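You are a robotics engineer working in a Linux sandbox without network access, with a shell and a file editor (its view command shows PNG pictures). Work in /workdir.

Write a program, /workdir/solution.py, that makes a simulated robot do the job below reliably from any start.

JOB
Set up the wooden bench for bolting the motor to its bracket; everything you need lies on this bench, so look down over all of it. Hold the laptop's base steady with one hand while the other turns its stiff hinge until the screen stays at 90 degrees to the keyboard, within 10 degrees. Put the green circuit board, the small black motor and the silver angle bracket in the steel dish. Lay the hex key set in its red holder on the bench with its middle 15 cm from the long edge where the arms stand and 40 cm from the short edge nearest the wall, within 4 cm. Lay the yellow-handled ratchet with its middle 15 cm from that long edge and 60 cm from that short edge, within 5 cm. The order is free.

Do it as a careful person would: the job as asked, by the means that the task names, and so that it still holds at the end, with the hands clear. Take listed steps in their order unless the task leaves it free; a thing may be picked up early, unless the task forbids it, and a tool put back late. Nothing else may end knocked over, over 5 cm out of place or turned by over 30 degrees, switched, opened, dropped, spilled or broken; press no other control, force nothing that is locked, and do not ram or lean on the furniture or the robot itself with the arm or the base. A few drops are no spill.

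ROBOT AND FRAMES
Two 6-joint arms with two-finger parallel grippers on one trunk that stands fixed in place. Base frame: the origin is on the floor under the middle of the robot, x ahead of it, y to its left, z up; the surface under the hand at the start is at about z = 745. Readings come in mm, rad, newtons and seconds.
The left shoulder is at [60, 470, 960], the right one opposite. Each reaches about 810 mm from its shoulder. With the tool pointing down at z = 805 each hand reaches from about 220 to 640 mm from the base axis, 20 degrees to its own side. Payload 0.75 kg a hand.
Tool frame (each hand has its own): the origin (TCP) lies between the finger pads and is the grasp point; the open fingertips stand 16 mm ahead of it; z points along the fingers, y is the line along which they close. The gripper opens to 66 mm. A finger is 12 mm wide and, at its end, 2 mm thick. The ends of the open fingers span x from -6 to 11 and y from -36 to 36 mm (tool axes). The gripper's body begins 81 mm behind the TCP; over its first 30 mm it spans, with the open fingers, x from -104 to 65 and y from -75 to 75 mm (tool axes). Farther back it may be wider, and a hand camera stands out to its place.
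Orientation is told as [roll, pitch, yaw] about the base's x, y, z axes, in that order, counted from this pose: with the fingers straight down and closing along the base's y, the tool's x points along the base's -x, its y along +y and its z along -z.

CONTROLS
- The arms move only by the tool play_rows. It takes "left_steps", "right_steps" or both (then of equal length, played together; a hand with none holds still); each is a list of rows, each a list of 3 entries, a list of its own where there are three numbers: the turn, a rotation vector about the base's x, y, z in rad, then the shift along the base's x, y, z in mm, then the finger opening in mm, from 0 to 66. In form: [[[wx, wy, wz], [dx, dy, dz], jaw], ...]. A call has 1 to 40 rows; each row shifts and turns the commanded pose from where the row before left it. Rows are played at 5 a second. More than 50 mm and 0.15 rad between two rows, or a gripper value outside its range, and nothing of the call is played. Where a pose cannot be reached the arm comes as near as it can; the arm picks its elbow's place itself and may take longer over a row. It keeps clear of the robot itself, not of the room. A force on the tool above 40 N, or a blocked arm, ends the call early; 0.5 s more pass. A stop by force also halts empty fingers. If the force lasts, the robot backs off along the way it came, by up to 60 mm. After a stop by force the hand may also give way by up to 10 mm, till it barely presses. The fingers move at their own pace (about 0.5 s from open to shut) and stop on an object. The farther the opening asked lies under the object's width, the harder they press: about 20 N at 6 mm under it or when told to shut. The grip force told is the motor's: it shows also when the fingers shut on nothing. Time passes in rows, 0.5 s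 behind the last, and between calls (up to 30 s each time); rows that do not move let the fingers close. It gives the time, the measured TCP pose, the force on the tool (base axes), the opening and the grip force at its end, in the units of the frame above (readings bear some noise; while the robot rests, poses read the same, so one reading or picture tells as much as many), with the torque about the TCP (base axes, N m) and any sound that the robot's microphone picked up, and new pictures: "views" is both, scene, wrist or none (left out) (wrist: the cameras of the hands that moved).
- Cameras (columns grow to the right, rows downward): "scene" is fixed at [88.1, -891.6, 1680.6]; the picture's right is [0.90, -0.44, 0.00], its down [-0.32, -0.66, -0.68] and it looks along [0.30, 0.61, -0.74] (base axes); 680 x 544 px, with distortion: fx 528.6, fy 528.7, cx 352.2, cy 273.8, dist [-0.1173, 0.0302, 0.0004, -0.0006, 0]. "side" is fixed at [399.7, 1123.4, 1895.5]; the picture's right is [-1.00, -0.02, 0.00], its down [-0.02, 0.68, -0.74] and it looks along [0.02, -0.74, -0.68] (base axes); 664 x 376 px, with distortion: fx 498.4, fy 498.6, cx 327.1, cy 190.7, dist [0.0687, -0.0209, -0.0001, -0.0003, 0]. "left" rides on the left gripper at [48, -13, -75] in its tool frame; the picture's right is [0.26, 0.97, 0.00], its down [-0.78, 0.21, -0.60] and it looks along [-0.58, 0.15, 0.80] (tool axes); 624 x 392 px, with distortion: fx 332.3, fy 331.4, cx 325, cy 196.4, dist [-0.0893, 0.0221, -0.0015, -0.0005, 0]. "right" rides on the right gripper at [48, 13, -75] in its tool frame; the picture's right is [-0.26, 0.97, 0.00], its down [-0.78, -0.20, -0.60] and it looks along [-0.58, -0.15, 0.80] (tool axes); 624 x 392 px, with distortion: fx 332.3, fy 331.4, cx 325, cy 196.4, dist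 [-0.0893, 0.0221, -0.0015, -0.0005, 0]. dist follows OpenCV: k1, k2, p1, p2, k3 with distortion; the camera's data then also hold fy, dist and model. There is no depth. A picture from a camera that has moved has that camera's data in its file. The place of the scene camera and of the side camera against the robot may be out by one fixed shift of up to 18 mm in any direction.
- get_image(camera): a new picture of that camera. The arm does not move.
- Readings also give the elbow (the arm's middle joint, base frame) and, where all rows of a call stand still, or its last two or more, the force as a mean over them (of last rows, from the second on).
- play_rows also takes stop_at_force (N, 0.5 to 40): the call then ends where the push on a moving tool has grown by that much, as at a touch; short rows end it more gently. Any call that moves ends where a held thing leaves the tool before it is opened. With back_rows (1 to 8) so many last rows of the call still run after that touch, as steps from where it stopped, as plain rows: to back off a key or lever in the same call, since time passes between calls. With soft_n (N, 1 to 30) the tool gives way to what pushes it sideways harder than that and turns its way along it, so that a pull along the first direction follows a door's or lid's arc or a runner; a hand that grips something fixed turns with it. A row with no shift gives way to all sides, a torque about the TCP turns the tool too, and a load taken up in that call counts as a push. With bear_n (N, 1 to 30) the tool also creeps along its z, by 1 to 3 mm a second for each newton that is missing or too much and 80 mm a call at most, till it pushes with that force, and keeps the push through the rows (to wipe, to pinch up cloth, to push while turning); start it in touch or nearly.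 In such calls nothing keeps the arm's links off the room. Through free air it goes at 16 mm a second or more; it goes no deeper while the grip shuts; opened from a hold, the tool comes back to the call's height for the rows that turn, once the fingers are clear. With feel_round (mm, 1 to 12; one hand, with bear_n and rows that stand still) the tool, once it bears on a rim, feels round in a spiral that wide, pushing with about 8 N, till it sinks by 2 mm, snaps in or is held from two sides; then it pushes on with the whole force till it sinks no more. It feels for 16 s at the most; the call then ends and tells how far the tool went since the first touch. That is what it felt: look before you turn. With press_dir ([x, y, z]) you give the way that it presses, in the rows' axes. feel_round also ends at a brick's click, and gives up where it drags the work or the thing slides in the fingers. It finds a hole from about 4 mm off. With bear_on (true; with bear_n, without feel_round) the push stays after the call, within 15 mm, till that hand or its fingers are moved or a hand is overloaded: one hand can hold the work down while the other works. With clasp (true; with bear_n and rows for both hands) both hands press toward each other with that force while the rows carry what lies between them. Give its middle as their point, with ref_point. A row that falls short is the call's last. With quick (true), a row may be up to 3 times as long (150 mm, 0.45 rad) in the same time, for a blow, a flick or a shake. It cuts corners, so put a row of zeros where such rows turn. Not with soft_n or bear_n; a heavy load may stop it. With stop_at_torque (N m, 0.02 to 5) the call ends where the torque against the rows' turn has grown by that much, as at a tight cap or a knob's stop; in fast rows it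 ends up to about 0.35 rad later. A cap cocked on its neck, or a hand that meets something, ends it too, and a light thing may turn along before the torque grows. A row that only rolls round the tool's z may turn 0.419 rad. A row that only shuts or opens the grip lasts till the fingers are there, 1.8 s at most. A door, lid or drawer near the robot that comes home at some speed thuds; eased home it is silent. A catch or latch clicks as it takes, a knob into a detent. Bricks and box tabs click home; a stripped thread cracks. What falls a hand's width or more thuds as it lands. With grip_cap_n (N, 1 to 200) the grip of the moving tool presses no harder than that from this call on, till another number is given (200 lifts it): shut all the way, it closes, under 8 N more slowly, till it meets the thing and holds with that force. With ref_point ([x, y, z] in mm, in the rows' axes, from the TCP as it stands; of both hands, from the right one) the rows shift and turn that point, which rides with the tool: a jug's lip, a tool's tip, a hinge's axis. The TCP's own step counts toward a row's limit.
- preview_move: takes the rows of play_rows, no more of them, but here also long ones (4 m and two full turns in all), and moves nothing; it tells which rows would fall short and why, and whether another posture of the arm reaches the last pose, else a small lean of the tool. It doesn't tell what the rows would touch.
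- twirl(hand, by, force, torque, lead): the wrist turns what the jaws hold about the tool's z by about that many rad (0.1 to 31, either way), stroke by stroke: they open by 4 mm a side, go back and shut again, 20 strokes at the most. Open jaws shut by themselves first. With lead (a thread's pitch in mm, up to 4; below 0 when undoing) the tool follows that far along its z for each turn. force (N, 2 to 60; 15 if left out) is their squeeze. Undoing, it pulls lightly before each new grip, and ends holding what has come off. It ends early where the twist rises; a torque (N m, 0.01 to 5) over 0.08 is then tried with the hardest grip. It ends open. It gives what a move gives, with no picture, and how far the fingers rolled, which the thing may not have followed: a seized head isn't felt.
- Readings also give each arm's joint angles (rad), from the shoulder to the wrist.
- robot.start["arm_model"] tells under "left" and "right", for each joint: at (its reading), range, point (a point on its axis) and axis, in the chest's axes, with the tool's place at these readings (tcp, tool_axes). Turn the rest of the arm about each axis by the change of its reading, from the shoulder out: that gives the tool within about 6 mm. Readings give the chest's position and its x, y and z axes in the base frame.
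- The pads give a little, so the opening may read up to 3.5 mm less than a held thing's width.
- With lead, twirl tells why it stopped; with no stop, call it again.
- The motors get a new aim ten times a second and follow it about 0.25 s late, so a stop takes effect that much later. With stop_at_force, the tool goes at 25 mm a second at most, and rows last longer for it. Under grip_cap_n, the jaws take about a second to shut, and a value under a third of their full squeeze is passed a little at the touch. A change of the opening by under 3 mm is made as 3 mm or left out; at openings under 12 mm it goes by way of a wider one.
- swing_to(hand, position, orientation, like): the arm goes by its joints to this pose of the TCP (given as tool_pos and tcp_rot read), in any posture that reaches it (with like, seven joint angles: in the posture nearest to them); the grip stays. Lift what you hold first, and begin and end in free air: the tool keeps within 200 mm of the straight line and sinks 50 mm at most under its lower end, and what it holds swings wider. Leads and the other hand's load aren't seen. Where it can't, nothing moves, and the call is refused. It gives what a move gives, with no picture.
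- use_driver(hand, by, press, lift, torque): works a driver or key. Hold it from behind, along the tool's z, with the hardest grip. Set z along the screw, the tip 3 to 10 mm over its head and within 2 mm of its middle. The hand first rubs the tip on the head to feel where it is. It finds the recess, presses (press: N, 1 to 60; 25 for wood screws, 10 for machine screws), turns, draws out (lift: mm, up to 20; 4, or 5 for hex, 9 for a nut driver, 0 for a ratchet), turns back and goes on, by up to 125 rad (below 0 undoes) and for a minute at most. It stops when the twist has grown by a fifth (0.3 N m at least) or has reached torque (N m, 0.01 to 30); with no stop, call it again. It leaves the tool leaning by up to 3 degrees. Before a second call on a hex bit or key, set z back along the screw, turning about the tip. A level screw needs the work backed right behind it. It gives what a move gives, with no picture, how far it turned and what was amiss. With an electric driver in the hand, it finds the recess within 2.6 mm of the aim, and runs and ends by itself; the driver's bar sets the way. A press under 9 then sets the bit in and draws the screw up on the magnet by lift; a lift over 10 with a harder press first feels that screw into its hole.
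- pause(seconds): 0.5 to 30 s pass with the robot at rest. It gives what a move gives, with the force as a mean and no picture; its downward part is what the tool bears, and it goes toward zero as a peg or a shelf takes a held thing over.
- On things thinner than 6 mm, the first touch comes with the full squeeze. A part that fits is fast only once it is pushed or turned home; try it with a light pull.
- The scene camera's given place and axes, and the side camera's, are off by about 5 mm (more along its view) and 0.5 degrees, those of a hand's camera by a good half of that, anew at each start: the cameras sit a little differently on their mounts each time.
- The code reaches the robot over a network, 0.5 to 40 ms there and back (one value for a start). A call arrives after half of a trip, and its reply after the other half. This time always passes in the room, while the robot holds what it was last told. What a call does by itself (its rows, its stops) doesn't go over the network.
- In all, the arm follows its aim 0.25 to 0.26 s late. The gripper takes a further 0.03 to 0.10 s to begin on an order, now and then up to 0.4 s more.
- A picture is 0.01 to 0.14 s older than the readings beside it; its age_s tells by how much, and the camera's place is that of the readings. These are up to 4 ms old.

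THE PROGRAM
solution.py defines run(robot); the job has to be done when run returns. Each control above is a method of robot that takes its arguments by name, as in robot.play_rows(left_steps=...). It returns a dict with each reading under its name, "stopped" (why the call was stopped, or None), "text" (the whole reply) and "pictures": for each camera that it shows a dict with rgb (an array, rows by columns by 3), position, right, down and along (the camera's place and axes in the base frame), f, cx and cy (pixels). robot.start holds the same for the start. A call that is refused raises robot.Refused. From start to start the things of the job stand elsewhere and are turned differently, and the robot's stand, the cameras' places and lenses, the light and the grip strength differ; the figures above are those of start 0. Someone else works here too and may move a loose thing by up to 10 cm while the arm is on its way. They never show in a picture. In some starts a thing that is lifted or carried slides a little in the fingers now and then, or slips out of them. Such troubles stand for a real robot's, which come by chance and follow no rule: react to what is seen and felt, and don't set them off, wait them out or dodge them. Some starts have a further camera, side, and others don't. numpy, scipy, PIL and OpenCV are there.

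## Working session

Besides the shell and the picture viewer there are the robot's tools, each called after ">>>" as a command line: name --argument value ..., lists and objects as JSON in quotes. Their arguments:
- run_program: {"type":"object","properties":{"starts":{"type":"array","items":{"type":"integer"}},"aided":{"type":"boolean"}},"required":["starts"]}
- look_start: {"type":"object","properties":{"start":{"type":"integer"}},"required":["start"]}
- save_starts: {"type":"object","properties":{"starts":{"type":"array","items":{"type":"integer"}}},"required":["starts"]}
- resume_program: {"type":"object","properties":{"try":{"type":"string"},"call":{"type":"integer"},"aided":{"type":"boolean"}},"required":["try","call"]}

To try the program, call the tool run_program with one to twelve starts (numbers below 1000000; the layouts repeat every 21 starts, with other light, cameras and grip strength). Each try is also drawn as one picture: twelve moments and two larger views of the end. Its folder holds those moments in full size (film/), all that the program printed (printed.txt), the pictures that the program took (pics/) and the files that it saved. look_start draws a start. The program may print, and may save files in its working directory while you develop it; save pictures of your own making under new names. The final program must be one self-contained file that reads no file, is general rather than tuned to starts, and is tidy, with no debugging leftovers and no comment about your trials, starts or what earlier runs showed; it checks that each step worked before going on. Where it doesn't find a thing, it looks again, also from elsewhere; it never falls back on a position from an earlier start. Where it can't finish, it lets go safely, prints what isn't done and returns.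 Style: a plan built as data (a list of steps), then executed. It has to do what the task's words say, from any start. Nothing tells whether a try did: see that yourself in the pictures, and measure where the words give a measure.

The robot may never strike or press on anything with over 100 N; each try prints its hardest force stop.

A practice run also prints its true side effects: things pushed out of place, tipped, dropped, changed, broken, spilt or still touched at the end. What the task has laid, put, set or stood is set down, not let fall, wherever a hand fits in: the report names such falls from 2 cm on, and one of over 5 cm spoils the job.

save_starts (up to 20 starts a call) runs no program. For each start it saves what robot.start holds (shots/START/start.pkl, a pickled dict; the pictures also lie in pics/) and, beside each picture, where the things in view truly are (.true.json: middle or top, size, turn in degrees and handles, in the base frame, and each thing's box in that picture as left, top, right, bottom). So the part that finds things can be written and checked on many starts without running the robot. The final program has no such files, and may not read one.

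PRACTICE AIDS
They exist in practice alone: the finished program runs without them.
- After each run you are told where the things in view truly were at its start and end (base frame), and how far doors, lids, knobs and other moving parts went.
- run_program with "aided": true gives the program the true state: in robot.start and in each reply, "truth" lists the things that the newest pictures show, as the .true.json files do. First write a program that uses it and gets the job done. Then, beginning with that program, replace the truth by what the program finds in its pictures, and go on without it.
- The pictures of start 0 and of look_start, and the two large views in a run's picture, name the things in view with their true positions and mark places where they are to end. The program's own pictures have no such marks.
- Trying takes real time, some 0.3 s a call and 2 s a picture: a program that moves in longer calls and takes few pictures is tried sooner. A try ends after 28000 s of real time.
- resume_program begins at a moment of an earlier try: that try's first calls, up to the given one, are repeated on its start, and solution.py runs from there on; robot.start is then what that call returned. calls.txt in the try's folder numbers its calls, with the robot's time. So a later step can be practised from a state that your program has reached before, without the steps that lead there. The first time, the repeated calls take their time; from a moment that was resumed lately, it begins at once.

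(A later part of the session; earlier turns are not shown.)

```bash
cd /workdir && cat src/c_view.py
```

```text
# ------------------------------------------------------------------ fitting shapes to pictures

PLAIN_WOOD = np.array([5.05, 0.19, -0.4])       # the bench's lightness and hues in white light
MODEL_ERROR = 1.2                               # mm by which the shapes differ from the things
BALL = np.array([way / length(way) for way in grid(*[(-1, 0, 1)] * 3) if way.any()])
# The outline of an open finger's end as the hand's camera sees it: corners, and the way inward.
FINGER_OUTLINE = np.array([(13.5, 60.5, -22, -1, 0, 0), (8.7, 33, 16, -1, 1, 0),
                           (-1.8, 33, 16, 0, 1, 0), (-14.7, 36.2, -22, 0, 1, 0)])
MOUNT_SHIFTS = grid(np.linspace(-7, 7, 25), np.linspace(-7, 7, 25), np.linspace(-11, 11, 21))
GLARE = 5.4                                     # from this lightness on, its hues are washed out


def ramp(value, low, high):
    return ((value - low) / (high - low)).clip(0, 1)


def blur(image, sigma):
    return cv2.GaussianBlur(np.float32(image), (0, 0), sigma)


def above_mean(image, weights, sigma):
    """How far each pixel lies above the weighted mean of its surroundings."""
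    sums, total = (cv2.blur(cv2.blur(np.float32(one), (5 * sigma // 2,) * 2), (5 * sigma // 2,) * 2)
                   for one in (image * weights, weights))
    return image - sums / (total + 1e-3)


class Error:
    """How far a camera or an arm lies from where it is told to be."""

    def __init__(self, size):
        self.pose = np.zeros(size)


class View:
    """A picture and its camera, which is fixed in the room or rides on a hand."""

    def __init__(self, picture, mount, hand=None):
        self.picture, self.mount, self.fault = picture, mount, hand and hand.fault
        eye = np.array(picture["position"], float)
        origin, axes = hand.read_pose if hand else (eye, np.eye(3))
        self.eye = (eye - origin) @ axes
        self.axes = axes.T @ np.array([picture["right"], picture["down"], picture["along"]], float).T
        self.carrier = partial(hand.true_pose, hand.joints) if hand else lambda: (origin, axes)
        self.blind = np.zeros(picture["rgb"].shape[:2], np.uint8)     # where the robot shows

    def camera(self):
        origin, axes = self.carrier()
        return origin + axes @ (self.eye + self.mount.pose[3:]), axes @ turn(self.mount.pose[:3]) @ self.axes

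    def project(self, points):
        """Pixels of points; those behind or far beside the camera land outside the picture."""
        eye, axes = self.camera()
        local = (points - eye) @ axes
        flat = local[..., :2] / np.maximum(local[..., 2:], 0.3 * length(local)[..., None])
        x, y = flat[..., 0], flat[..., 1]
        square = np.minimum(x * x + y * y, 1.6)
        k1, k2, p1, p2, k3 = self.picture["dist"]
        gain = 1 + square * (k1 + square * (k2 + square * k3))
        right = x * gain + 2 * p1 * x * y + p2 * (square + 2 * x * x)
        down = y * gain + 2 * p2 * x * y + p1 * (square + 2 * y * y)
        return np.stack([self.picture["cx"] + self.picture["f"] * right,
                         self.picture["cy"] + self.picture["fy"] * down], -1)

    @staticmethod
    def sample(image, pixels, outside=0):
        pixels = np.float32(pixels).reshape(len(pixels), -1, 2)
        return cv2.remap(image, pixels, None, cv2.INTER_LINEAR, borderValue=(outside,) * 4)

    def shows(self, pixels):
        return self.sample(self.blind, pixels, 1).reshape(pixels.shape[:-1]) == 0

    def cover(self, middles, radii, joined=False):
        """Marks the pixels that these balls take up, or the hull of them all, as blind."""
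        eye, axes = self.camera()
        ahead = (middles - eye) @ axes[:, 2] > radii + 12
        skins = self.project(middles[ahead, None] + (radii[ahead, None, None] + 2) * BALL)
        for skin in [skins.reshape(-1, 2)] if joined and ahead.any() else skins:
            cv2.fillConvexPoly(self.blind, cv2.convexHull(np.int32(skin)), 1)

    @cached_property
    def tones(self):
        return blur(np.sqrt(np.float32(self.picture["rgb"])), 0.8)

    @cached_property
    def evidence(self):
        """For each colour, how much each pixel speaks for it (1) or against it (-1)."""
        rgb = blur(self.picture["rgb"], 0.7)
        r, g, b = np.log(rgb + 10).transpose(2, 0, 1)
        hues = np.dstack([(r + g + b) / 3, r - g, b - (r + g) / 2])
        pixels = self.project(grid(np.arange(230, 760, 12), np.arange(-480, 480, 12), [BENCH_Z]))
        top = self.sample(hues, pixels)[self.shows(pixels), 0]
        top = top[(top[:, 2] < -0.17) | (top[:, 0] > GLARE)]
        wood = PLAIN_WOOD
        if len(top) > 10:
            top = top[top[:, 0] >= np.percentile(top[:, 0], 90) - 0.8]
            wood = np.median(top[top[:, 2] <= np.percentile(top[:, 2], 75)], 0)
            if wood[0] > GLARE:
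                wood = np.r_[wood[0] + 0.1, PLAIN_WOOD[1:]]
        light, redder, bluer = np.float32(hues - wood).transpose(2, 0, 1)
        lit = ramp(light, -0.9, -0.5) * (1 - self.blind)
        glare = ramp(rgb[..., 0], 243, 252) * ramp(-above_mean(rgb[..., 2], lit, 60), -60, -35)
        pale = (bluer - redder) / 0.59          # 0 on wood, 1 on anything grey
        green = ramp(-redder - 0.3 * bluer.clip(0), 0.16, 0.4)
        red = ramp(redder, 0.15, 0.35)
        yellow = ramp(-bluer - 1.6 * redder, 0.1, 0.22) * (1 - green)
        grey = np.maximum(ramp(pale, 0.35, 0.7) * (1 - glare), ramp(-light, 0.9, 1.4))
        foreign = np.max([grey, green, red, yellow * (1 - glare)], 0)
        grey = grey * (1 - green) * (1 - red)
        grain = cv2.erode(blur(np.abs(blur(r - b, 1.2) - blur(r - b, 5)), 4), np.ones((13, 13)))
        woody = lit * ((ramp(grain, 0.005, 0.014) - 0.5) * ramp(-rgb[..., 2], -250, -235)
                       + (above_mean(r - b, lit, 18) / 0.06).clip(-1.5, 1.5))
        dark, metal = 2 * grey * ramp(-light, 0.1, 0.6) - 1, 2 * grey - 1 + glare
        dusky = np.maximum(dark, 2 * ramp(-light, 0.55, 0.95) - 1)
        dimmed = ramp(-above_mean(light, 1 - grey, 10), 0.02, 0.25)
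        return {WOOD: woody, FLOOR: -woody, BARE: -0.6 * foreign, MIXED: 1.3 * foreign - 0.3,
                DARK: dark, DUSKY: dusky, METAL: metal, GLOSSY: np.maximum(dark, 0.7 * metal),
                MIRROR: np.maximum(0.7 * metal, 1.1 * dimmed - 0.5),
                GREEN: green + foreign - 1, RED: red + foreign - 1,
                YELLOW: np.maximum(yellow + foreign - 1, -0.3),
                BLUE: np.maximum(ramp(bluer, 0.5, 0.7) + foreign - 1, 0.5 * dusky),
                WHITE: 2 * ramp(light, -0.3, 0.1) * np.maximum(grey, glare) - 1}


class Outline:
    """The edges of one thing that one view should show, and where the picture has them."""

    def __init__(self, view, thing, things):
        self.view, self.thing = view, thing
        eye, _ = view.camera()
        pieces = []
        for part in thing.shape.parts:
            origin, axes = thing.frame_of(part)
            spacing = max(5 * length(eye - origin) / view.picture["f"], np.ptp(part.corners) / 45)
            points, along = part.edge_points(spacing, part.edges_seen((eye - origin) @ axes))
            pieces.append(np.c_[points, along, np.full(len(points), part.on_lid)])
        self.marks = np.vstack(pieces)
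        self.marks = self.marks[view.shows(view.project(self.world()))] if len(self.marks) else self.marks
        points = self.world()
        free = np.all([other.met(points, eye, -0.3).min(0) > 1 for other in things], 0)
        self.marks = self.marks[free]
        self.pixels = view.project(points[free])
        self.blur = MODEL_ERROR * view.picture["f"] / length(points[free] - eye)
        self.weights = 1 / (1 + self.blur ** 2) / max(1, free.sum() / 12)     # neighbouring marks err alike
        along = view.project(self.world(0.5)) - self.pixels
        self.across = along[:, ::-1] * [1, -1] / (length(along)[:, None] + 1e-9)

    def world(self, ahead=0.0):
        local, pose = self.marks[:, :3] + ahead * self.marks[:, 3:6], self.thing.pose
        (origin, axes), (hinge, lid) = frame(pose), lid_frame(pose, pose[LID])
        return np.where(self.marks[:, 6:] > 0, hinge + local @ lid.T, origin + local @ axes.T)

    def slopes(self, items):
        """How the marks' pixels move with each entry (first axis) of these items' poses."""
        slopes = []
        for item in items:
            pose = item.pose
            for item.pose in pose + 1e-4 * np.eye(len(pose)):
                bears = item in (self.thing, self.view.mount, self.view.fault)
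                slopes.append(self.view.project(self.world()) if bears else self.pixels)
            item.pose = pose
        return 1e4 * (np.array(slopes) - self.pixels)

    def match(self, reach):
        """How far across each mark the strongest near edge lies, and how clear that edge is."""
        steps = np.arange(-reach - 1, reach + 1.1, 0.5)
        pixels = self.pixels[:, None] + steps[:, None] * self.across[:, None]
        tones, shown = self.view.sample(self.view.tones, pixels), self.view.shows(pixels)
        rise = length(tones[:, 4:] - tones[:, :-4]) * (shown[:, 4:] & shown[:, :-4])
        peak = rise[:, 1:-1] * (rise[:, 1:-1] >= np.maximum(rise[:, 2:], rise[:, :-2]))
        best = (np.sqrt(peak) * np.exp(-0.7 * (steps[3:-3] / reach) ** 2)).argmax(1)
        rows = np.arange(len(best))
        before, top, after = (rise[rows, best + k] for k in range(3))
        between = (0.25 * (before - after) / np.minimum(before - 2 * top + after, -1e-3)).clip(-0.25, 0.25)
        return steps[best + 3] + between, ((peak[rows, best] - 0.5) / 1.5).clip(0, 1)

    def hits(self):
        """For each mark, how surely the picture has an edge just there."""
        misses, trust = self.match(3)
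        return trust * (np.abs(misses) < 1.5)


def outlines(views, things, among):
    every = [Outline(view, thing, among) for view in views for thing in things]
    return [outline for outline in every if len(outline.marks)]


def edge_hits(views, things, among):
    return np.hstack([np.zeros(5)] + [outline.hits() for outline in outlines(views, things, among)])


def sharpness(views, things, among):
    """The share of these things' edges that the pictures bear out."""
    return edge_hits(views, things, among).mean()


class Belief:
    """The settled poses of things, cameras and arms, and the covariance of their errors."""

    def __init__(self, spreads):
        self.means, self.covariance = {}, np.zeros((0, 0))
        for item, spread in spreads.items():
            self.admit(item, np.diag(spread ** 2))

    def entries(self, item):
        return np.array([one is item for one in self.means for _ in one.pose], bool)

    def admit(self, item, covariance):
        self.drop(item)
        self.means[item] = item.pose.copy()
        self.covariance = block_diag(self.covariance, covariance)

    def drop(self, item):
        keep = ~self.entries(item)
        self.covariance = self.covariance[keep][:, keep]
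        self.means.pop(item, None)

    def loosen(self, item, spreads):
        entries = self.entries(item)
        self.covariance[entries, entries] += spreads ** 2

    @property
    def root(self):
        return np.linalg.cholesky(self.covariance + 1e-10 * np.eye(len(self.covariance)))

    @property
    def offsets(self):
        """How far the poses are just now from the settled ones."""
        return np.hstack([item.pose - mean for item, mean in self.means.items()])

    def move_to(self, offsets):
        for item, mean in self.means.items():
            item.pose = mean + offsets[self.entries(item)]

    def revert(self):
        self.move_to(0 * self.offsets)

    def align(self, views, things, among):
        """Tries the three ways in which the poses are least sure, and goes where most edges meet."""
        seen = outlines(views, things, among)
        if sum(len(outline.marks) for outline in seen) < 10:
            return
        slopes = [np.tensordot(self.root.T, outline.slopes(self.means), 1) for outline in seen]
        across = np.hstack([(slope * outline.across).sum(2) for slope, outline in zip(slopes, seen)])
        ways, sizes, _ = np.linalg.svd(across / np.sqrt(across.shape[1]), full_matrices=False)
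        shares = grid(*[np.linspace(-2.6, 2.6, 2 * min(int(size / 1.6) + 1, 13) + 1) for size in sizes[:3]])
        shares = shares[length(shares) < 3]
        strength = np.full(len(shares), 1e-3)
        for slope, outline in zip(slopes, seen):
            view, soft = outline.view, blur(outline.view.tones, 1.5)
            pixels = np.float32(outline.pixels + np.tensordot(shares, np.tensordot(ways[:, :3].T, slope, 1), 1))
            one, other = (pixels + np.float32(side * outline.across) for side in (2.5, -2.5))
            rise = length(view.sample(soft, one) - view.sample(soft, other))
            strength += (rise.clip(max=4) * (view.shows(one) & view.shows(other))).sum(1)
        best = shares[(strength * (1 - 0.015 * length(shares) ** 2)).argmax()]
        self.move_to(self.offsets + self.root @ ways[:, :3] @ best)

    def fit(self, views, things, among, reaches, least=0.0):
        """Fits the poses to the edges; keeps them, and says so, if this share of the edges is met."""
        root = self.root
        information = unit = np.eye(len(root))
        for reach in reaches:
            seen = outlines(views, things, among)
            if not seen:
                break
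            misses, trust = np.hstack([outline.match(np.hypot(reach, outline.blur.mean())) for outline in seen])
            stray = np.hypot(reach / 4, np.hstack([outline.blur for outline in seen]) / 2)
            slopes = np.hstack([(outline.slopes(self.means) * outline.across).sum(2) for outline in seen])
            slopes = slopes.T @ root
            weights = trust = trust * np.hstack([outline.weights for outline in seen])
            gone = np.linalg.solve(root, self.offsets)
            for _ in range(5):
                information = slopes.T * weights @ slopes + unit
                step = np.linalg.solve(information, slopes.T * weights @ misses - gone)
                weights = trust / (1 + ((misses - slopes @ step) / stray) ** 2)
            self.move_to(root @ (gone + step))
        if least and sharpness(views, things, among) < least:
            self.revert()
            return False
        self.means = {item: item.pose.copy() for item in self.means}
        self.covariance = root @ np.linalg.solve(information, root.T)
        return True


def finger_contrast(view):
    """For each of the MOUNT_SHIFTS, how clearly the open fingers stand out where they should."""
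    origin, axes = view.carrier()
    marks = np.vstack([np.linspace(a, b, 10) for a, b in zip(FINGER_OUTLINE, FINGER_OUTLINE[1:])])
    marks = np.vstack([marks, marks * [1, -1, 1, 1, -1, 1]])
    moved = marks[:, :3] - (MOUNT_SHIFTS - view.mount.pose[3:])[:, None]
    sides = (view.project(origin + (moved + depth * marks[:, 3:]) @ axes.T) for depth in (0.5, -0.5))
    inside, outside = (view.sample(view.tones.mean(2), pixels) for pixels in sides)
    return (outside - inside).clip(0, 3).mean(1)


def plan_points(low, counts, step):
    x, y = np.meshgrid(*(low[k] + step * np.arange(counts[k]) for k in (0, 1)), indexing="ij")
    return np.dstack([x, y, np.full(x.shape, BENCH_Z)])


def scores(view, trials, known, step, shifts):
    """How well trial things (first axis), moved by up to `shifts` steps, suit the colours."""
    eye, _ = view.camera()
    shape, middle = trials[0].shape, trials[0].pose[:2]
    corners = np.vstack([origin + part.corners @ axes.T for trial in trials for part in shape.parts
                         for origin, axes in [trial.frame_of(part)]])
    flat = (eye + (corners - eye) * (eye[2] - BENCH_Z) / (eye[2] - corners[:, 2:]).clip(60))[:, :2]
    flat = flat.clip(middle - 650, middle + 650)
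    low = flat.min(0) - 5 * step
    counts = (np.ptp(flat, axis=0) / step).astype(int) + 11
    points = plan_points(low, counts, step).reshape(-1, 3)
    window = plan_points(low - shifts * step, counts + 2 * shifts, step)
    pixels = view.project(window)
    shown = view.shows(pixels)
    for other in known:
        covered = np.isfinite(other.met(window[shown], eye, 2.5).min(0))
        shown[shown] = (covered | (shape is LAPTOP)) if other.shape is BENCH else ~covered
    around = FLOOR if shape is BENCH else BARE
    colours = np.array([part.colour for part in shape.parts])
    maps = {colour: view.sample(view.evidence[colour], pixels) * shown for colour in {*colours, around}}
    fits, areas = [], []
    for trial in trials:
        met = trial.met(points, eye)
        body = np.isfinite(met.min(0)).reshape(counts)
        painted = np.where(body, colours[met.argmin(0)].reshape(counts), -1)
        painted[(cv2.dilate(np.uint8(body), np.ones((7, 7))) > 0) & ~body] = around
        areas.append(body.sum() + 1)
        fits.append(sum(cv2.matchTemplate(image, np.float32(painted == colour), cv2.TM_CCORR)
                        for colour, image in maps.items()))
    return np.array(fits) / np.mean(areas)


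def search(views, shape, poses, known, step, reach, count=1):
    """The things (with their fit) that suit the colours best, within reach of these poses."""
    trials = [Thing(shape, pose) for pose in poses]
    shifts = (np.broadcast_to(reach, 2) / step).astype(int)
    fits, found = sum(scores(view, trials, known, step, shifts) for view in views), []
    for _ in range(count):
        k, i, j = np.unravel_index(fits.argmax(), fits.shape)
        found.append((fits[k, i, j], Thing(shape, poses[k] + np.r_[step * ([i, j] - shifts), 0, 0, 0])))
        apart = int(40 / step)
        fits[:, max(i - apart, 0):i + apart, max(j - apart, 0):j + apart] = -9
    return found


def varied(pose, yaws, lids=(0,)):
    return pose + grid([0], [0], [0], rad(yaws), rad(lids))


def leeway(shape, mm):
    """Spreads for the pose of a thing that stands on the bench, known to about so many mm."""
    return mm * np.array([1, 1, 0, 0.01 * (shape is not DISH), 0.015 * (shape is LAPTOP)])


# The size of a cell, and the turns and lid angles that a first search tries.
SEARCHES = {BENCH.name: (12, range(-60, 61, 4), [0]),
            LAPTOP.name: (11, range(0, 360, 10), [55, 90, 120]),
            DISH.name: (5, [0], [0]),
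            RATCHET.name: (4, range(0, 360, 10), [0])}


def locate(views, shape, middle, reach, known):
    """The best matches (fit, thing), in their order, for a shape within reach of (x, y, lift)."""
    step, yaws, lids = SEARCHES.get(shape.name, (3.5, range(0, shape.period, 15), [0]))
    rough = search(views, shape, varied(np.r_[middle, 0, 0], yaws, lids), known, step, reach, 4)
    turns = np.linspace(-0.8, 0.8, 7) * np.ptp(yaws[:2]) if len(yaws) > 1 else [0]
    tilts = np.arange(-15, 16, 7.5) if shape is LAPTOP else [0]
    return sorted((search(views, shape, varied(thing.pose, turns, tilts), known, 0.55 * step, 5 * step)[0]
                   for fit, thing in rough if fit >= min(rough[0][0], 0.5 * rough[0][0])),
                  key=itemgetter(0), reverse=True)


def likeliest(views, shape, poses, known):
    """The thing at the pose that suits colours and edges best; in doubt, one near the first."""
    trials, step = [Thing(shape, pose) for pose in poses], 6 if shape is LAPTOP else 3
    merit = sum(scores(view, trials, known, step, np.zeros(2, int))[:, 0, 0] for view in views)
    merit += [0.003 * (edge_hits(views, [trial], known + [trial]) - 0.4).sum() for trial in trials]
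    return trials[(merit + 0.03 * (np.abs(poses - poses[0]) < leeway(shape, 5) + 1e-6).sum(1)).argmax()]


def credit(views, fit, thing, known):
    """A match's merit by colours and edges together; it cannot lie where something else does."""
    clash = thing.gap_to([one for other in known if other.shape is not BENCH for one in other.solids()]) < 1
    return fit + sum(0.7 * sharpness([view], [thing], known + [thing]) - 0.3 * clash for view in views)


def recognise(view, expected, reach, known):
    """The best match (merit, thing) in a close picture; in doubt, one where the thing was expected."""
    shape, (eye, _) = expected.shape, view.camera()
    matches = locate([view], shape, expected.pose[:3], reach, known)[:1]
    flips = range(0, shape.period, 90 if shape is BRACKET else 180)[1:]
    turns = [0] if shape is DISH else range(-18, 19, 6)
    for pose in [*varied(matches[0][1].pose, flips), expected.pose]:
        matches += search([view], shape, varied(pose, turns), known, 2, 20)
    matches += search([view], shape, [expected.pose], known, 2, 0)
    merits = []
    for fit, thing in matches:
        floating = Belief({thing: leeway(shape, 8) + 5 * np.eye(5)[LIFT]})
        floating.fit([view], [thing], known + [thing], (9, 6, 4, 3))
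        edges = sharpness([view], [thing], known + [thing])
        merit = min(fit + 0.7 * edges, (fit + 0.7 * edges) * ramp(edges, 0.15, 0.3))
        ray = frame(thing.pose)[0] - eye
        thing.pose[:3] += ray * (expected.pose[LIFT] - thing.pose[LIFT]) / ray[2]
        thing.pose[LIFT] = expected.pose[LIFT]
        merits.append((merit + 0.3 * ramp(-length(thing.pose[:2] - expected.pose[:2]), -60, -5), thing))
    return max(merits, key=itemgetter(0))
```

```bash
cd /workdir && cat src/a_base.py src/b_shapes.py src/e_lid.py
```

```text
"""Sets up the bench: laptop screen upright, parts in the dish, tools at their places.

Lengths are in mm and angles in rad, in the robot's base frame. Things are found by
fitting simple shapes to the pictures; every move is checked against those shapes.
"""
from collections import namedtuple
from contextlib import suppress
from functools import cache, cached_property, partial
from itertools import permutations, product
from operator import itemgetter

import cv2
import numpy as np
from scipy.linalg import block_diag
from scipy.sparse.csgraph import dijkstra
from scipy.spatial import ConvexHull
from scipy.spatial.transform import Rotation

BENCH_Z = 745.0
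UP = np.array([0.0, 0.0, 1.0])
TOOL_DOWN = np.diag([-1.0, 1.0, -1.0])
rad = np.radians


class Trouble(Exception):
    """A step did not work; it may be tried again."""


class Stuck(Trouble):
    """A step cannot be done as things lie; other steps may clear the way."""


class Stopped(Trouble):
    """A move was ended early."""


class Slipped(Trouble):
    """A held thing has left the fingers."""


# ------------------------------------------------------------------ geometry

def turn(vector):
    """Rotation matrices of rotation vectors, in any array shape."""
    vector = np.asarray(vector, float)
    return Rotation.from_rotvec(vector.reshape(-1, 3)).as_matrix().reshape(vector.shape + (3,))


def about(axis, angle):
    """Rotation matrices about the x (0), y (1) or z (2) axis."""
    angle = np.asarray(angle, float)
    i, j = (axis + 1) % 3, (axis + 2) % 3
    out = np.zeros(angle.shape + (3, 3))
    out[..., axis, axis] = 1
    out[..., i, i] = out[..., j, j] = np.cos(angle)
    out[..., j, i] = np.sin(angle)
    out[..., i, j] = -out[..., j, i]
    return out


def inverse(rot):
    return np.swapaxes(rot, -1, -2)


def rotate(rot, vector):
    return (rot @ np.asarray(vector, float)[..., None])[..., 0]


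def turn_between(rot_from, rot_to):
    return Rotation.from_matrix(rot_to @ inverse(rot_from)).as_rotvec()


def length(vector):
    return np.linalg.norm(vector, axis=-1)


def heading(vector):
    return np.arctan2(vector[..., 1], vector[..., 0])


def wrap(angle, period=2 * np.pi):
    return (angle + period / 2) % period - period / 2


def grid(*axes):
    """All combinations of the values, one combination to a row."""
    return np.array(list(product(*axes)), float).reshape(-1, len(axes))


def best_first(merit, count):
    order = np.argsort(-merit)[:count]
    return order[np.isfinite(merit[order])]


def leaning(lean, toward, spin):
    """Tool axes that point down, lean toward a heading and are spun about the fingers."""
    return about(2, toward) @ about(1, -np.asarray(lean)) @ about(2, spin) @ TOOL_DOWN


# An obstacle: a box whose faces are moved out, and whose edges are rounded, by `pad`.
Solid = namedtuple("Solid", "middle axes half pad")


def solid(low, high, origin=np.zeros(3), axes=np.eye(3), pad=0.0):
    low, high = np.array(low, float), np.array(high, float)
    return Solid(origin + axes @ (low + high) / 2, axes, (high - low) / 2, pad)


def distance(points, solids, far=120.0):
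    """Distance of each point from the nearest solid, below zero inside one and at most `far`."""
    flat = np.ascontiguousarray(points.reshape(-1, 3).T, np.float32)
    nearest = np.full(flat.shape[1], far, np.float32)
    for middle, axes, half, pad in solids:
        near = np.arange(flat.shape[1])
        for k, extent in sorted(enumerate(np.abs(axes) @ half + pad + far), reverse=True):
            near = near[np.abs(flat[k, near] - middle[k]) < extent]
        out = np.abs(axes.T @ (flat[:, near] - middle[:, None])) - half[:, None]
        gap = np.minimum(out.max(0), 0) + np.sqrt((out.clip(0) ** 2).sum(0)) - pad
        nearest[near] = np.minimum(nearest[near], gap)
    return nearest.reshape(points.shape[:-1])


# ------------------------------------------------------------------ the shapes of things

WOOD, DARK, DUSKY, METAL, MIRROR, GLOSSY, GREEN, RED, YELLOW, BLUE, WHITE, MIXED, BARE, FLOOR = range(14)
LAPTOP_HALF, DECK, LAPTOP_BALANCE = np.array([178.5, 125.0]), 19.0, -35.0
HINGE = np.array([0.0, -119.0, 23.0])
LID_LENGTH, LID_HALF_THICK = 240.0, 3.5
BENCH_HALF = np.array([325.0, 525.0])
HEAT_SINK_TOP, BRACKET_BALANCE = 17.6, np.array([0.0, 6.7, 0.0])
DISH_FLOOR, DISH_RIM = (51.0, 4.0), (70.5, 42.5)        # radius and height
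LIFT, YAW, LID = 2, 3, 4                                # a thing's pose is (x, y, lift, yaw, lid angle)


class Part:
    """A convex piece of a thing and the colour that it shows."""

    def __init__(self, colour, corners, on_lid=False):
        self.colour, self.corners, self.on_lid = colour, corners, on_lid
        hull = ConvexHull(corners)
        self.planes = np.unique(hull.equations.round(4), axis=0)
        pairs = [(np.delete(hull.simplices[face], k), (face, other))
                 for face, others in enumerate(hull.neighbors) for k, other in enumerate(others)
                 if face < other and hull.equations[face, :3] @ hull.equations[other, :3] < 0.9999]
        self.edges = corners[np.array([ends for ends, _ in pairs])]
        self.edge_planes = hull.equations[np.array([faces for _, faces in pairs])]

    def edge_points(self, spacing, chosen=slice(None)):
        """Points spread along the edges, and each one's direction."""
        start, end = np.moveaxis(self.edges[chosen], 1, 0)
        counts = (length(end - start) / spacing).astype(int) + 1
        edge = np.repeat(np.arange(len(counts)), counts)
        share = (np.arange(len(edge)) - (np.cumsum(counts) - counts)[edge] + 0.5) / counts[edge]
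        along = (end - start)[edge]
        return start[edge] + share[:, None] * along, along / length(along)[:, None]

    def edges_seen(self, eye):
        """Which edges are outlines or sharp creases for an eye at this place."""
        facing = self.edge_planes[..., :3] @ eye + self.edge_planes[..., 3] > 0
        sharp = (self.edge_planes[:, 0, :3] * self.edge_planes[:, 1, :3]).sum(1) < 0.6
        return facing.any(1) & (sharp | ~facing.all(1))

    def met(self, points, eye, grown):
        """At what share of the way from the eye to each point the part is met, if at all."""
        normals = np.float32(self.planes[:, :3])
        outside = np.float32(normals @ eye + self.planes[:, 3] - grown)[:, None]
        closing = normals @ np.float32(eye - points).T + np.float32(1e-6)
        share = outside / closing
        enters = np.where(closing > 0, share, 0).max(0)
        return np.where(enters < np.where(closing < 0, share, 9).min(0), enters, np.inf)


def block(colour, xs, ys, zs, on_lid=False):
    return Part(colour, grid(xs, ys, zs), on_lid)


def rod(colour, middle, *sections, axis=2, sides=12):
    """A round piece along an axis, from its sections (radius, place along the axis)."""
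    rings = [about(2, np.arange(sides) * 2 * np.pi / sides) @ [radius, 0, place]
             for radius, place in sections]
    return Part(colour, np.roll(np.vstack(rings), axis + 1, 1) + middle)


# Where a thing is taken: the point between the pads, the heading of the closing line, the width
# there, and the height of the fingertips over the thing's foot.
Grip = namedtuple("Grip", "point closing width tips")
# A shape looks the same again after a turn by `period` degrees.
Shape = namedtuple("Shape", "name parts grips period", defaults=([], 360))

BENCH = Shape("bench", [block(WOOD, (-325, 325), (-525, 525), (-30, 0))])
PLATFORM = Shape("platform", [block(DARK, (-241.3, 176.5), (-603.3, 603.3), (28, 91))])
LAPTOP = Shape("laptop", [
    block(DARK, (-178.5, 178.5), (-125, 125), (0, DECK)),
    block(WHITE, (125, 176), (53, 116), (DECK, DECK + 0.5)),
    block(DUSKY, (-178.5, 178.5), (-4, LID_LENGTH), (-LID_HALF_THICK, LID_HALF_THICK), True),
    block(BLUE, (-168, 168), (25, 228), (-LID_HALF_THICK - 0.5, -LID_HALF_THICK), True)])
DISH = Shape("dish", [rod(METAL, 0, (50, 0), DISH_RIM, sides=36)], period=10)
BOARD = Shape("circuit board", [
    block(GREEN, (-35, 35), (-25, 25), (0, 1.6)),
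    block(DARK, (-18, 12), (-15, 15), (1.6, HEAT_SINK_TOP)),
    block(GREEN, (21, 31), (-22, 22), (1.6, 12)),
    rod(MIXED, (-27, 12, 0), (4, 1.6), (4, 13), sides=8)], [Grip((-2, 0, 12), 90, 30, 8)])
MOTOR = Shape("motor", [
    block(DARK, (-17.5, 17.5), (-17.5, 17.5), (0, 36.6)),
    block(GLOSSY, (-17.5, 17.5), (-17.5, 17.5), (36.6, 37)),
    rod(MIXED, 0, (2.5, 37), (2.5, 58), sides=6)],
    [Grip((0, 0, 24), 0, 35, 12), Grip((0, 0, 24), 90, 35, 12)], 90)
BRACKET = Shape("angle bracket", [
    block(METAL, (-25, 25), (-20, 17.5), (0, 3)),
    block(MIRROR, (-25, 25), (17.5, 20), (0, 30))], [Grip((0, 18.7, 23), 90, 2.5, 14)])
HEX_KEYS = Shape("hex key set", [
    block(RED, (-52, 52), (12, 18), (0, 27)),
    block(RED, (-52, 52), (-18, -12), (0, 27)),
    block(MIXED, (-44, 44), (-12, 12), (4, 24))], [Grip((0, 0, 16), 90, 36, 6)], 180)
RATCHET = Shape("ratchet", [
    rod(YELLOW, (0, 0, 13), (8, -99), (12.5, -92), (13, -80), axis=0),
    rod(GLOSSY, (0, 0, 13), (13, -80), (13.5, -50), (11, -19), axis=0),
    rod(YELLOW, (0, 0, 13), (11, -19), (11.5, -4), (9, 5), axis=0),
    rod(MIXED, (0, 0, 13), (7, 5), (7, 67), axis=0),
    rod(MIXED, (82, 0, 0), (16.5, 2), (16.5, 20))], [Grip((-8, 0, 13), 90, 26, 4)])


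def frame(pose):
    """Origin and axes of a thing that stands at this pose, or at each of these poses."""
    return pose[..., :3] + BENCH_Z * UP, about(2, pose[..., YAW])


def on_dish(pose):
    return pose[..., LIFT] > 1


def lid_frame(laptop, angle):
    """Origin and axes of the lid: x along the hinge, y up the lid, z out of its back."""
    origin, axes = frame(laptop)
    return origin + axes @ HINGE, axes @ about(0, angle)


class Thing:
    """A shape at a pose."""

    def __init__(self, shape, pose=(0, 0, 0, 0, 0)):
        self.shape, self.pose = shape, np.array(pose, float)

    def frame_of(self, part, pose=None):
        pose = self.pose if pose is None else pose
        return lid_frame(pose, pose[LID]) if part.on_lid else frame(pose)

    def points(self, spacing):
        """Points along all edges, in the thing's own axes."""
        return np.vstack([part.edge_points(spacing)[0] for part in self.shape.parts])

    def gap_to(self, solids):
        points = [origin + part.edge_points(15)[0] @ axes.T
                  for part in self.shape.parts for origin, axes in [self.frame_of(part)]]
        return distance(np.vstack(points), solids).min()

    def slid(self, shift):
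        return Thing(self.shape, self.pose + np.r_[shift, 0, 0])

    def met(self, points, eye, grown=0.0):
        """Shares of the way from the eye to the points (columns) at which each part is met."""
        frames = [self.frame_of(part) for part in self.shape.parts]
        return np.array([part.met((points - origin) @ axes, (eye - origin) @ axes, grown)
                         for part, (origin, axes) in zip(self.shape.parts, frames)])

    def solids(self):
        if self.shape is DISH:
            return self.dish_solids()
        pad = 5 if self.shape is PLATFORM else 0
        return [solid(part.corners.min(0), part.corners.max(0), *self.frame_of(part), pad)
                for part in self.shape.parts]

    def dish_solids(self):
        origin, _ = frame(self.pose)
        wall = np.subtract(DISH_RIM, DISH_FLOOR)
        return [solid((0, -15, -2), (length(wall), 15, 0), origin + axes @ np.insert(DISH_FLOOR, 1, 0),
                      axes @ about(1, -heading(wall))) for axes in about(2, np.arange(16) * np.pi / 8)]


# ------------------------------------------------------------------ planning the laptop

UPRIGHT = np.pi / 2
BENCH_TOP = solid((-500, -1500, 0), (1500, 1500, BENCH_Z))
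# Bare places on the base, clear of the keys, the touchpad and the power button, and how clear.
BARE_DECK = np.array([(u, v, min(178 - abs(u), v - 23, 125 - v))
                      for u, v in grid((-164, -145, -105, 112, 145, 164), (36, 55, 85, 110))]
                     + [(164, -95, 5), (150, -95, 5)])


def lid_solid(laptop, angle):
    return solid((-LAPTOP_HALF[0], -4, -LID_HALF_THICK), (LAPTOP_HALF[0], LID_LENGTH, LID_HALF_THICK),
                 *lid_frame(laptop, angle))


def base_solid(laptop):
    return solid((*-LAPTOP_HALF, 0), (*LAPTOP_HALF, DECK), *frame(laptop))


def lid_contact(arm, laptop, angles, spot, rot, face):
    """TCP places at which the shut fingers just touch the lid's back (face 1) or front (-1)."""
    hinge, axes = lid_frame(laptop, angles)
    pos = hinge + rotate(axes, spot) - FINGERTIP * rot[..., 2]
    fingers = arm.tool_balls(SHUT)[:FINGER_BALLS]
    local = ((pos - hinge)[..., None, :] + fingers[:, :3] @ inverse(rot)) @ axes
    beside = np.hypot((np.abs(local[..., 0]) - LAPTOP_HALF[0]).clip(0),
                      (local[..., 1] - LID_LENGTH).clip(0))
    depth = np.sqrt((fingers[:, 3] ** 2 - beside ** 2).clip(0)) + LID_HALF_THICK - face * local[..., 2]
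    back_off = np.where(beside < fingers[:, 3], depth, 0).max(-1)
    return pos + face * back_off[..., None] * axes[..., 2], back_off


def hold_options(arm, laptop, sweep, solids):
    """Ways (merit, pos, rot, joints) to press on the palm rest, clear of the turning lid."""
    spot, lean, toward, spin = grid(range(len(BARE_DECK)), rad([0, 20, 35, 44, 50, 55, 59, 62]),
                                    rad([0, 12, -12, 25, -25, 40, -40, 60, -60]), rad([0, 40, -40, 90, -90])).T
    origin, axes = frame(laptop)
    place, inset = BARE_DECK[spot.astype(int), :2], BARE_DECK[spot.astype(int), 2]
    tip = origin + np.c_[place, np.full(len(place), DECK + 2)] @ axes.T
    rot = leaning(lean, heading(tip - arm.shoulder) + toward, spin)
    pos = tip - FINGERTIP * rot[..., 2]
    joints, slack = arm.solve(pos[:, None] + np.outer([-8, 0, 50], UP), rot[:, None])
    merit = 0.5 * slack.min(1).clip(max=25) + 0.8 * inset.clip(max=30) - 12 * lean - 2 * np.abs(spin)
    ok = slack.min(1) > 2
    gap = arm.clearance(joints[ok, 1:], SHUT, solids + [lid_solid(laptop, a) for a in sweep]).min(1)
    palm = arm.gaps(joints[ok, 1], SHUT, [base_solid(laptop), BENCH_TOP])[:, FINGER_BALLS:].min(1)
    gap = np.minimum(gap, palm + 12)
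    merit[~ok] = -np.inf
    merit[ok] += np.where(gap > 0, gap.clip(max=35), -np.inf)
    return [(merit[i], pos[i], rot[i], joints[i, 1]) for i in best_first(merit, 60)]


def push_options(arm, laptop, sweep, face, solids):
    """Ways (merit, spot, rot, joints) to push the lid through the sweep near its top edge."""
    along, lean, toward, spin = grid(np.linspace(-155, 155, 7), rad([0, 20, 35, 50, 65, 80]),
                                     rad(np.arange(-90, 91, 22.5)), rad([0, 90, -90, 165])).T
    spot = np.c_[along, np.full(len(along), LID_LENGTH - 30), np.zeros(len(along))]
    hinge, axes = lid_frame(laptop, np.mean(sweep))
    rot = leaning(lean, heading(hinge + spot @ axes.T - arm.shoulder) + toward, spin)
    angles = np.r_[sweep[0] + face * 0.16, sweep]
    pos, back_off = lid_contact(arm, laptop, angles, spot[:, None], rot[:, None], face)
    joints, slack = arm.solve(pos, rot[:, None])
    merit = 0.5 * slack.min(1).clip(max=25) - 0.7 * back_off[:, 1:].max(1) - 2 * np.abs(spin)
    merit -= 0.25 * (np.abs(along) - 110).clip(0)
    ok = (slack.min(1) > 2) & (back_off[:, 1:].max(1) < 28)
    gap = arm.clearance(joints[ok], SHUT, solids + [base_solid(laptop), BENCH_TOP]).min(1)
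    for k, angle in enumerate(np.r_[sweep[0], sweep]):
        gaps = arm.gaps(joints[ok, k], SHUT, [lid_solid(laptop, angle)])
        gap = np.minimum(gap, gaps[:, FINGER_BALLS if k else 0:].min(1) + 8)
    merit[~ok] = -np.inf
    merit[ok] += np.where(gap > 8, gap.clip(max=35), -np.inf)
    return [(merit[i], spot[i], rot[i], joints[i]) for i in best_first(merit, 120)]


def plan_lid(arms, laptop, solids):
    """Chooses which hand holds the base and where, and where the other pushes the lid."""
    face = 1 if laptop[LID] > UPRIGHT else -1
    sweep = np.linspace(laptop[LID], UPRIGHT - face * rad(3), 5)
    best, best_merit = None, -np.inf
    for holder, pusher in (arms, arms[::-1]):
        pushes = push_options(pusher, laptop, sweep, face, solids)
        if not pushes:
            continue
        push_merit = np.array([push[0] for push in pushes])
        middles, radii = pusher.balls(np.array([push[3] for push in pushes]), SHUT)
        for merit, pos, rot, joints in hold_options(holder, laptop, sweep, solids):
            if merit + push_merit[0] + 30 <= best_merit:
                break
            gap = (distance(middles, holder.as_solids(joints, SHUT)) - radii).min((1, 2))
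            total = merit + push_merit + np.where(gap > 5, gap.clip(max=30), -np.inf)
            if total.max() > best_merit:
                _, spot, push_rot, _ = pushes[total.argmax()]
                best, best_merit = (holder, pos, rot, pusher, spot, push_rot, face), total.max()
    if best is None:
        raise Stuck("no way to reach the laptop with both hands")
    return best


def plan_slide(arms, thing, spots, shift, solids):
    """Hand and tool pose for sliding a thing by a level push of the fingertips at one of the spots."""
    if min(thing.slid(share * shift).gap_to(solids) for share in (0.25, 0.5, 0.75, 1)) < 12:
        raise Stuck(f"something lies in the way of the {thing.shape.name}")
    lean, toward, spin, spot = grid(rad([0, 10, 20, 28, 35, 44, 50, 55]), rad(range(-80, 81, 20)),
                                    rad(range(-90, 91, 45)), range(len(spots))).T
    way, tip = shift / length(shift), spots[spot.astype(int)] + 7 * UP
    stations = np.array([50 * UP - 22 * way, -22 * way, 0 * way, shift + 5 * way])
    options = []
    for arm in arms:
        rot = leaning(lean, heading(tip - arm.shoulder) + toward, spin)
        digs_in = (rot[..., 2] @ way).clip(0)       # fingers that point ahead bend down under the push
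        pos = tip - FINGERTIP * rot[..., 2] + np.outer(14 * digs_in, UP)
        joints, slack = arm.solve(pos[:, None] + stations, rot[:, None])
        before = arm.gaps(joints[:, :3], SHUT, thing.solids())
        after = arm.gaps(joints[:, 3], SHUT, thing.slid(shift).solids())
        gap = np.min([before[:, :2].min((1, 2)) + 15,
                      np.minimum(before[:, 2], after)[:, FINGER_BALLS:].min(1),
                      arm.gaps(joints[:, 1], SHUT, [BENCH_TOP])[:, FINGER_BALLS:].min(1) + 15,
                      arm.clearance(joints, SHUT, solids).min(1)], 0)
        merit = np.minimum(gap, 2 * slack.min(1)).clip(max=35)
        merit = np.where(merit > 5, merit - 14 * lean - 25 * digs_in - 2 * np.abs(spin) - 4 * spot, -np.inf)
        options += [(merit[i], arm, pos[i], rot[i]) for i in best_first(merit, 1)]
    if not options:
        raise Stuck(f"no way to reach the side of the {thing.shape.name}")
    return max(options, key=itemgetter(0))[1:]
```

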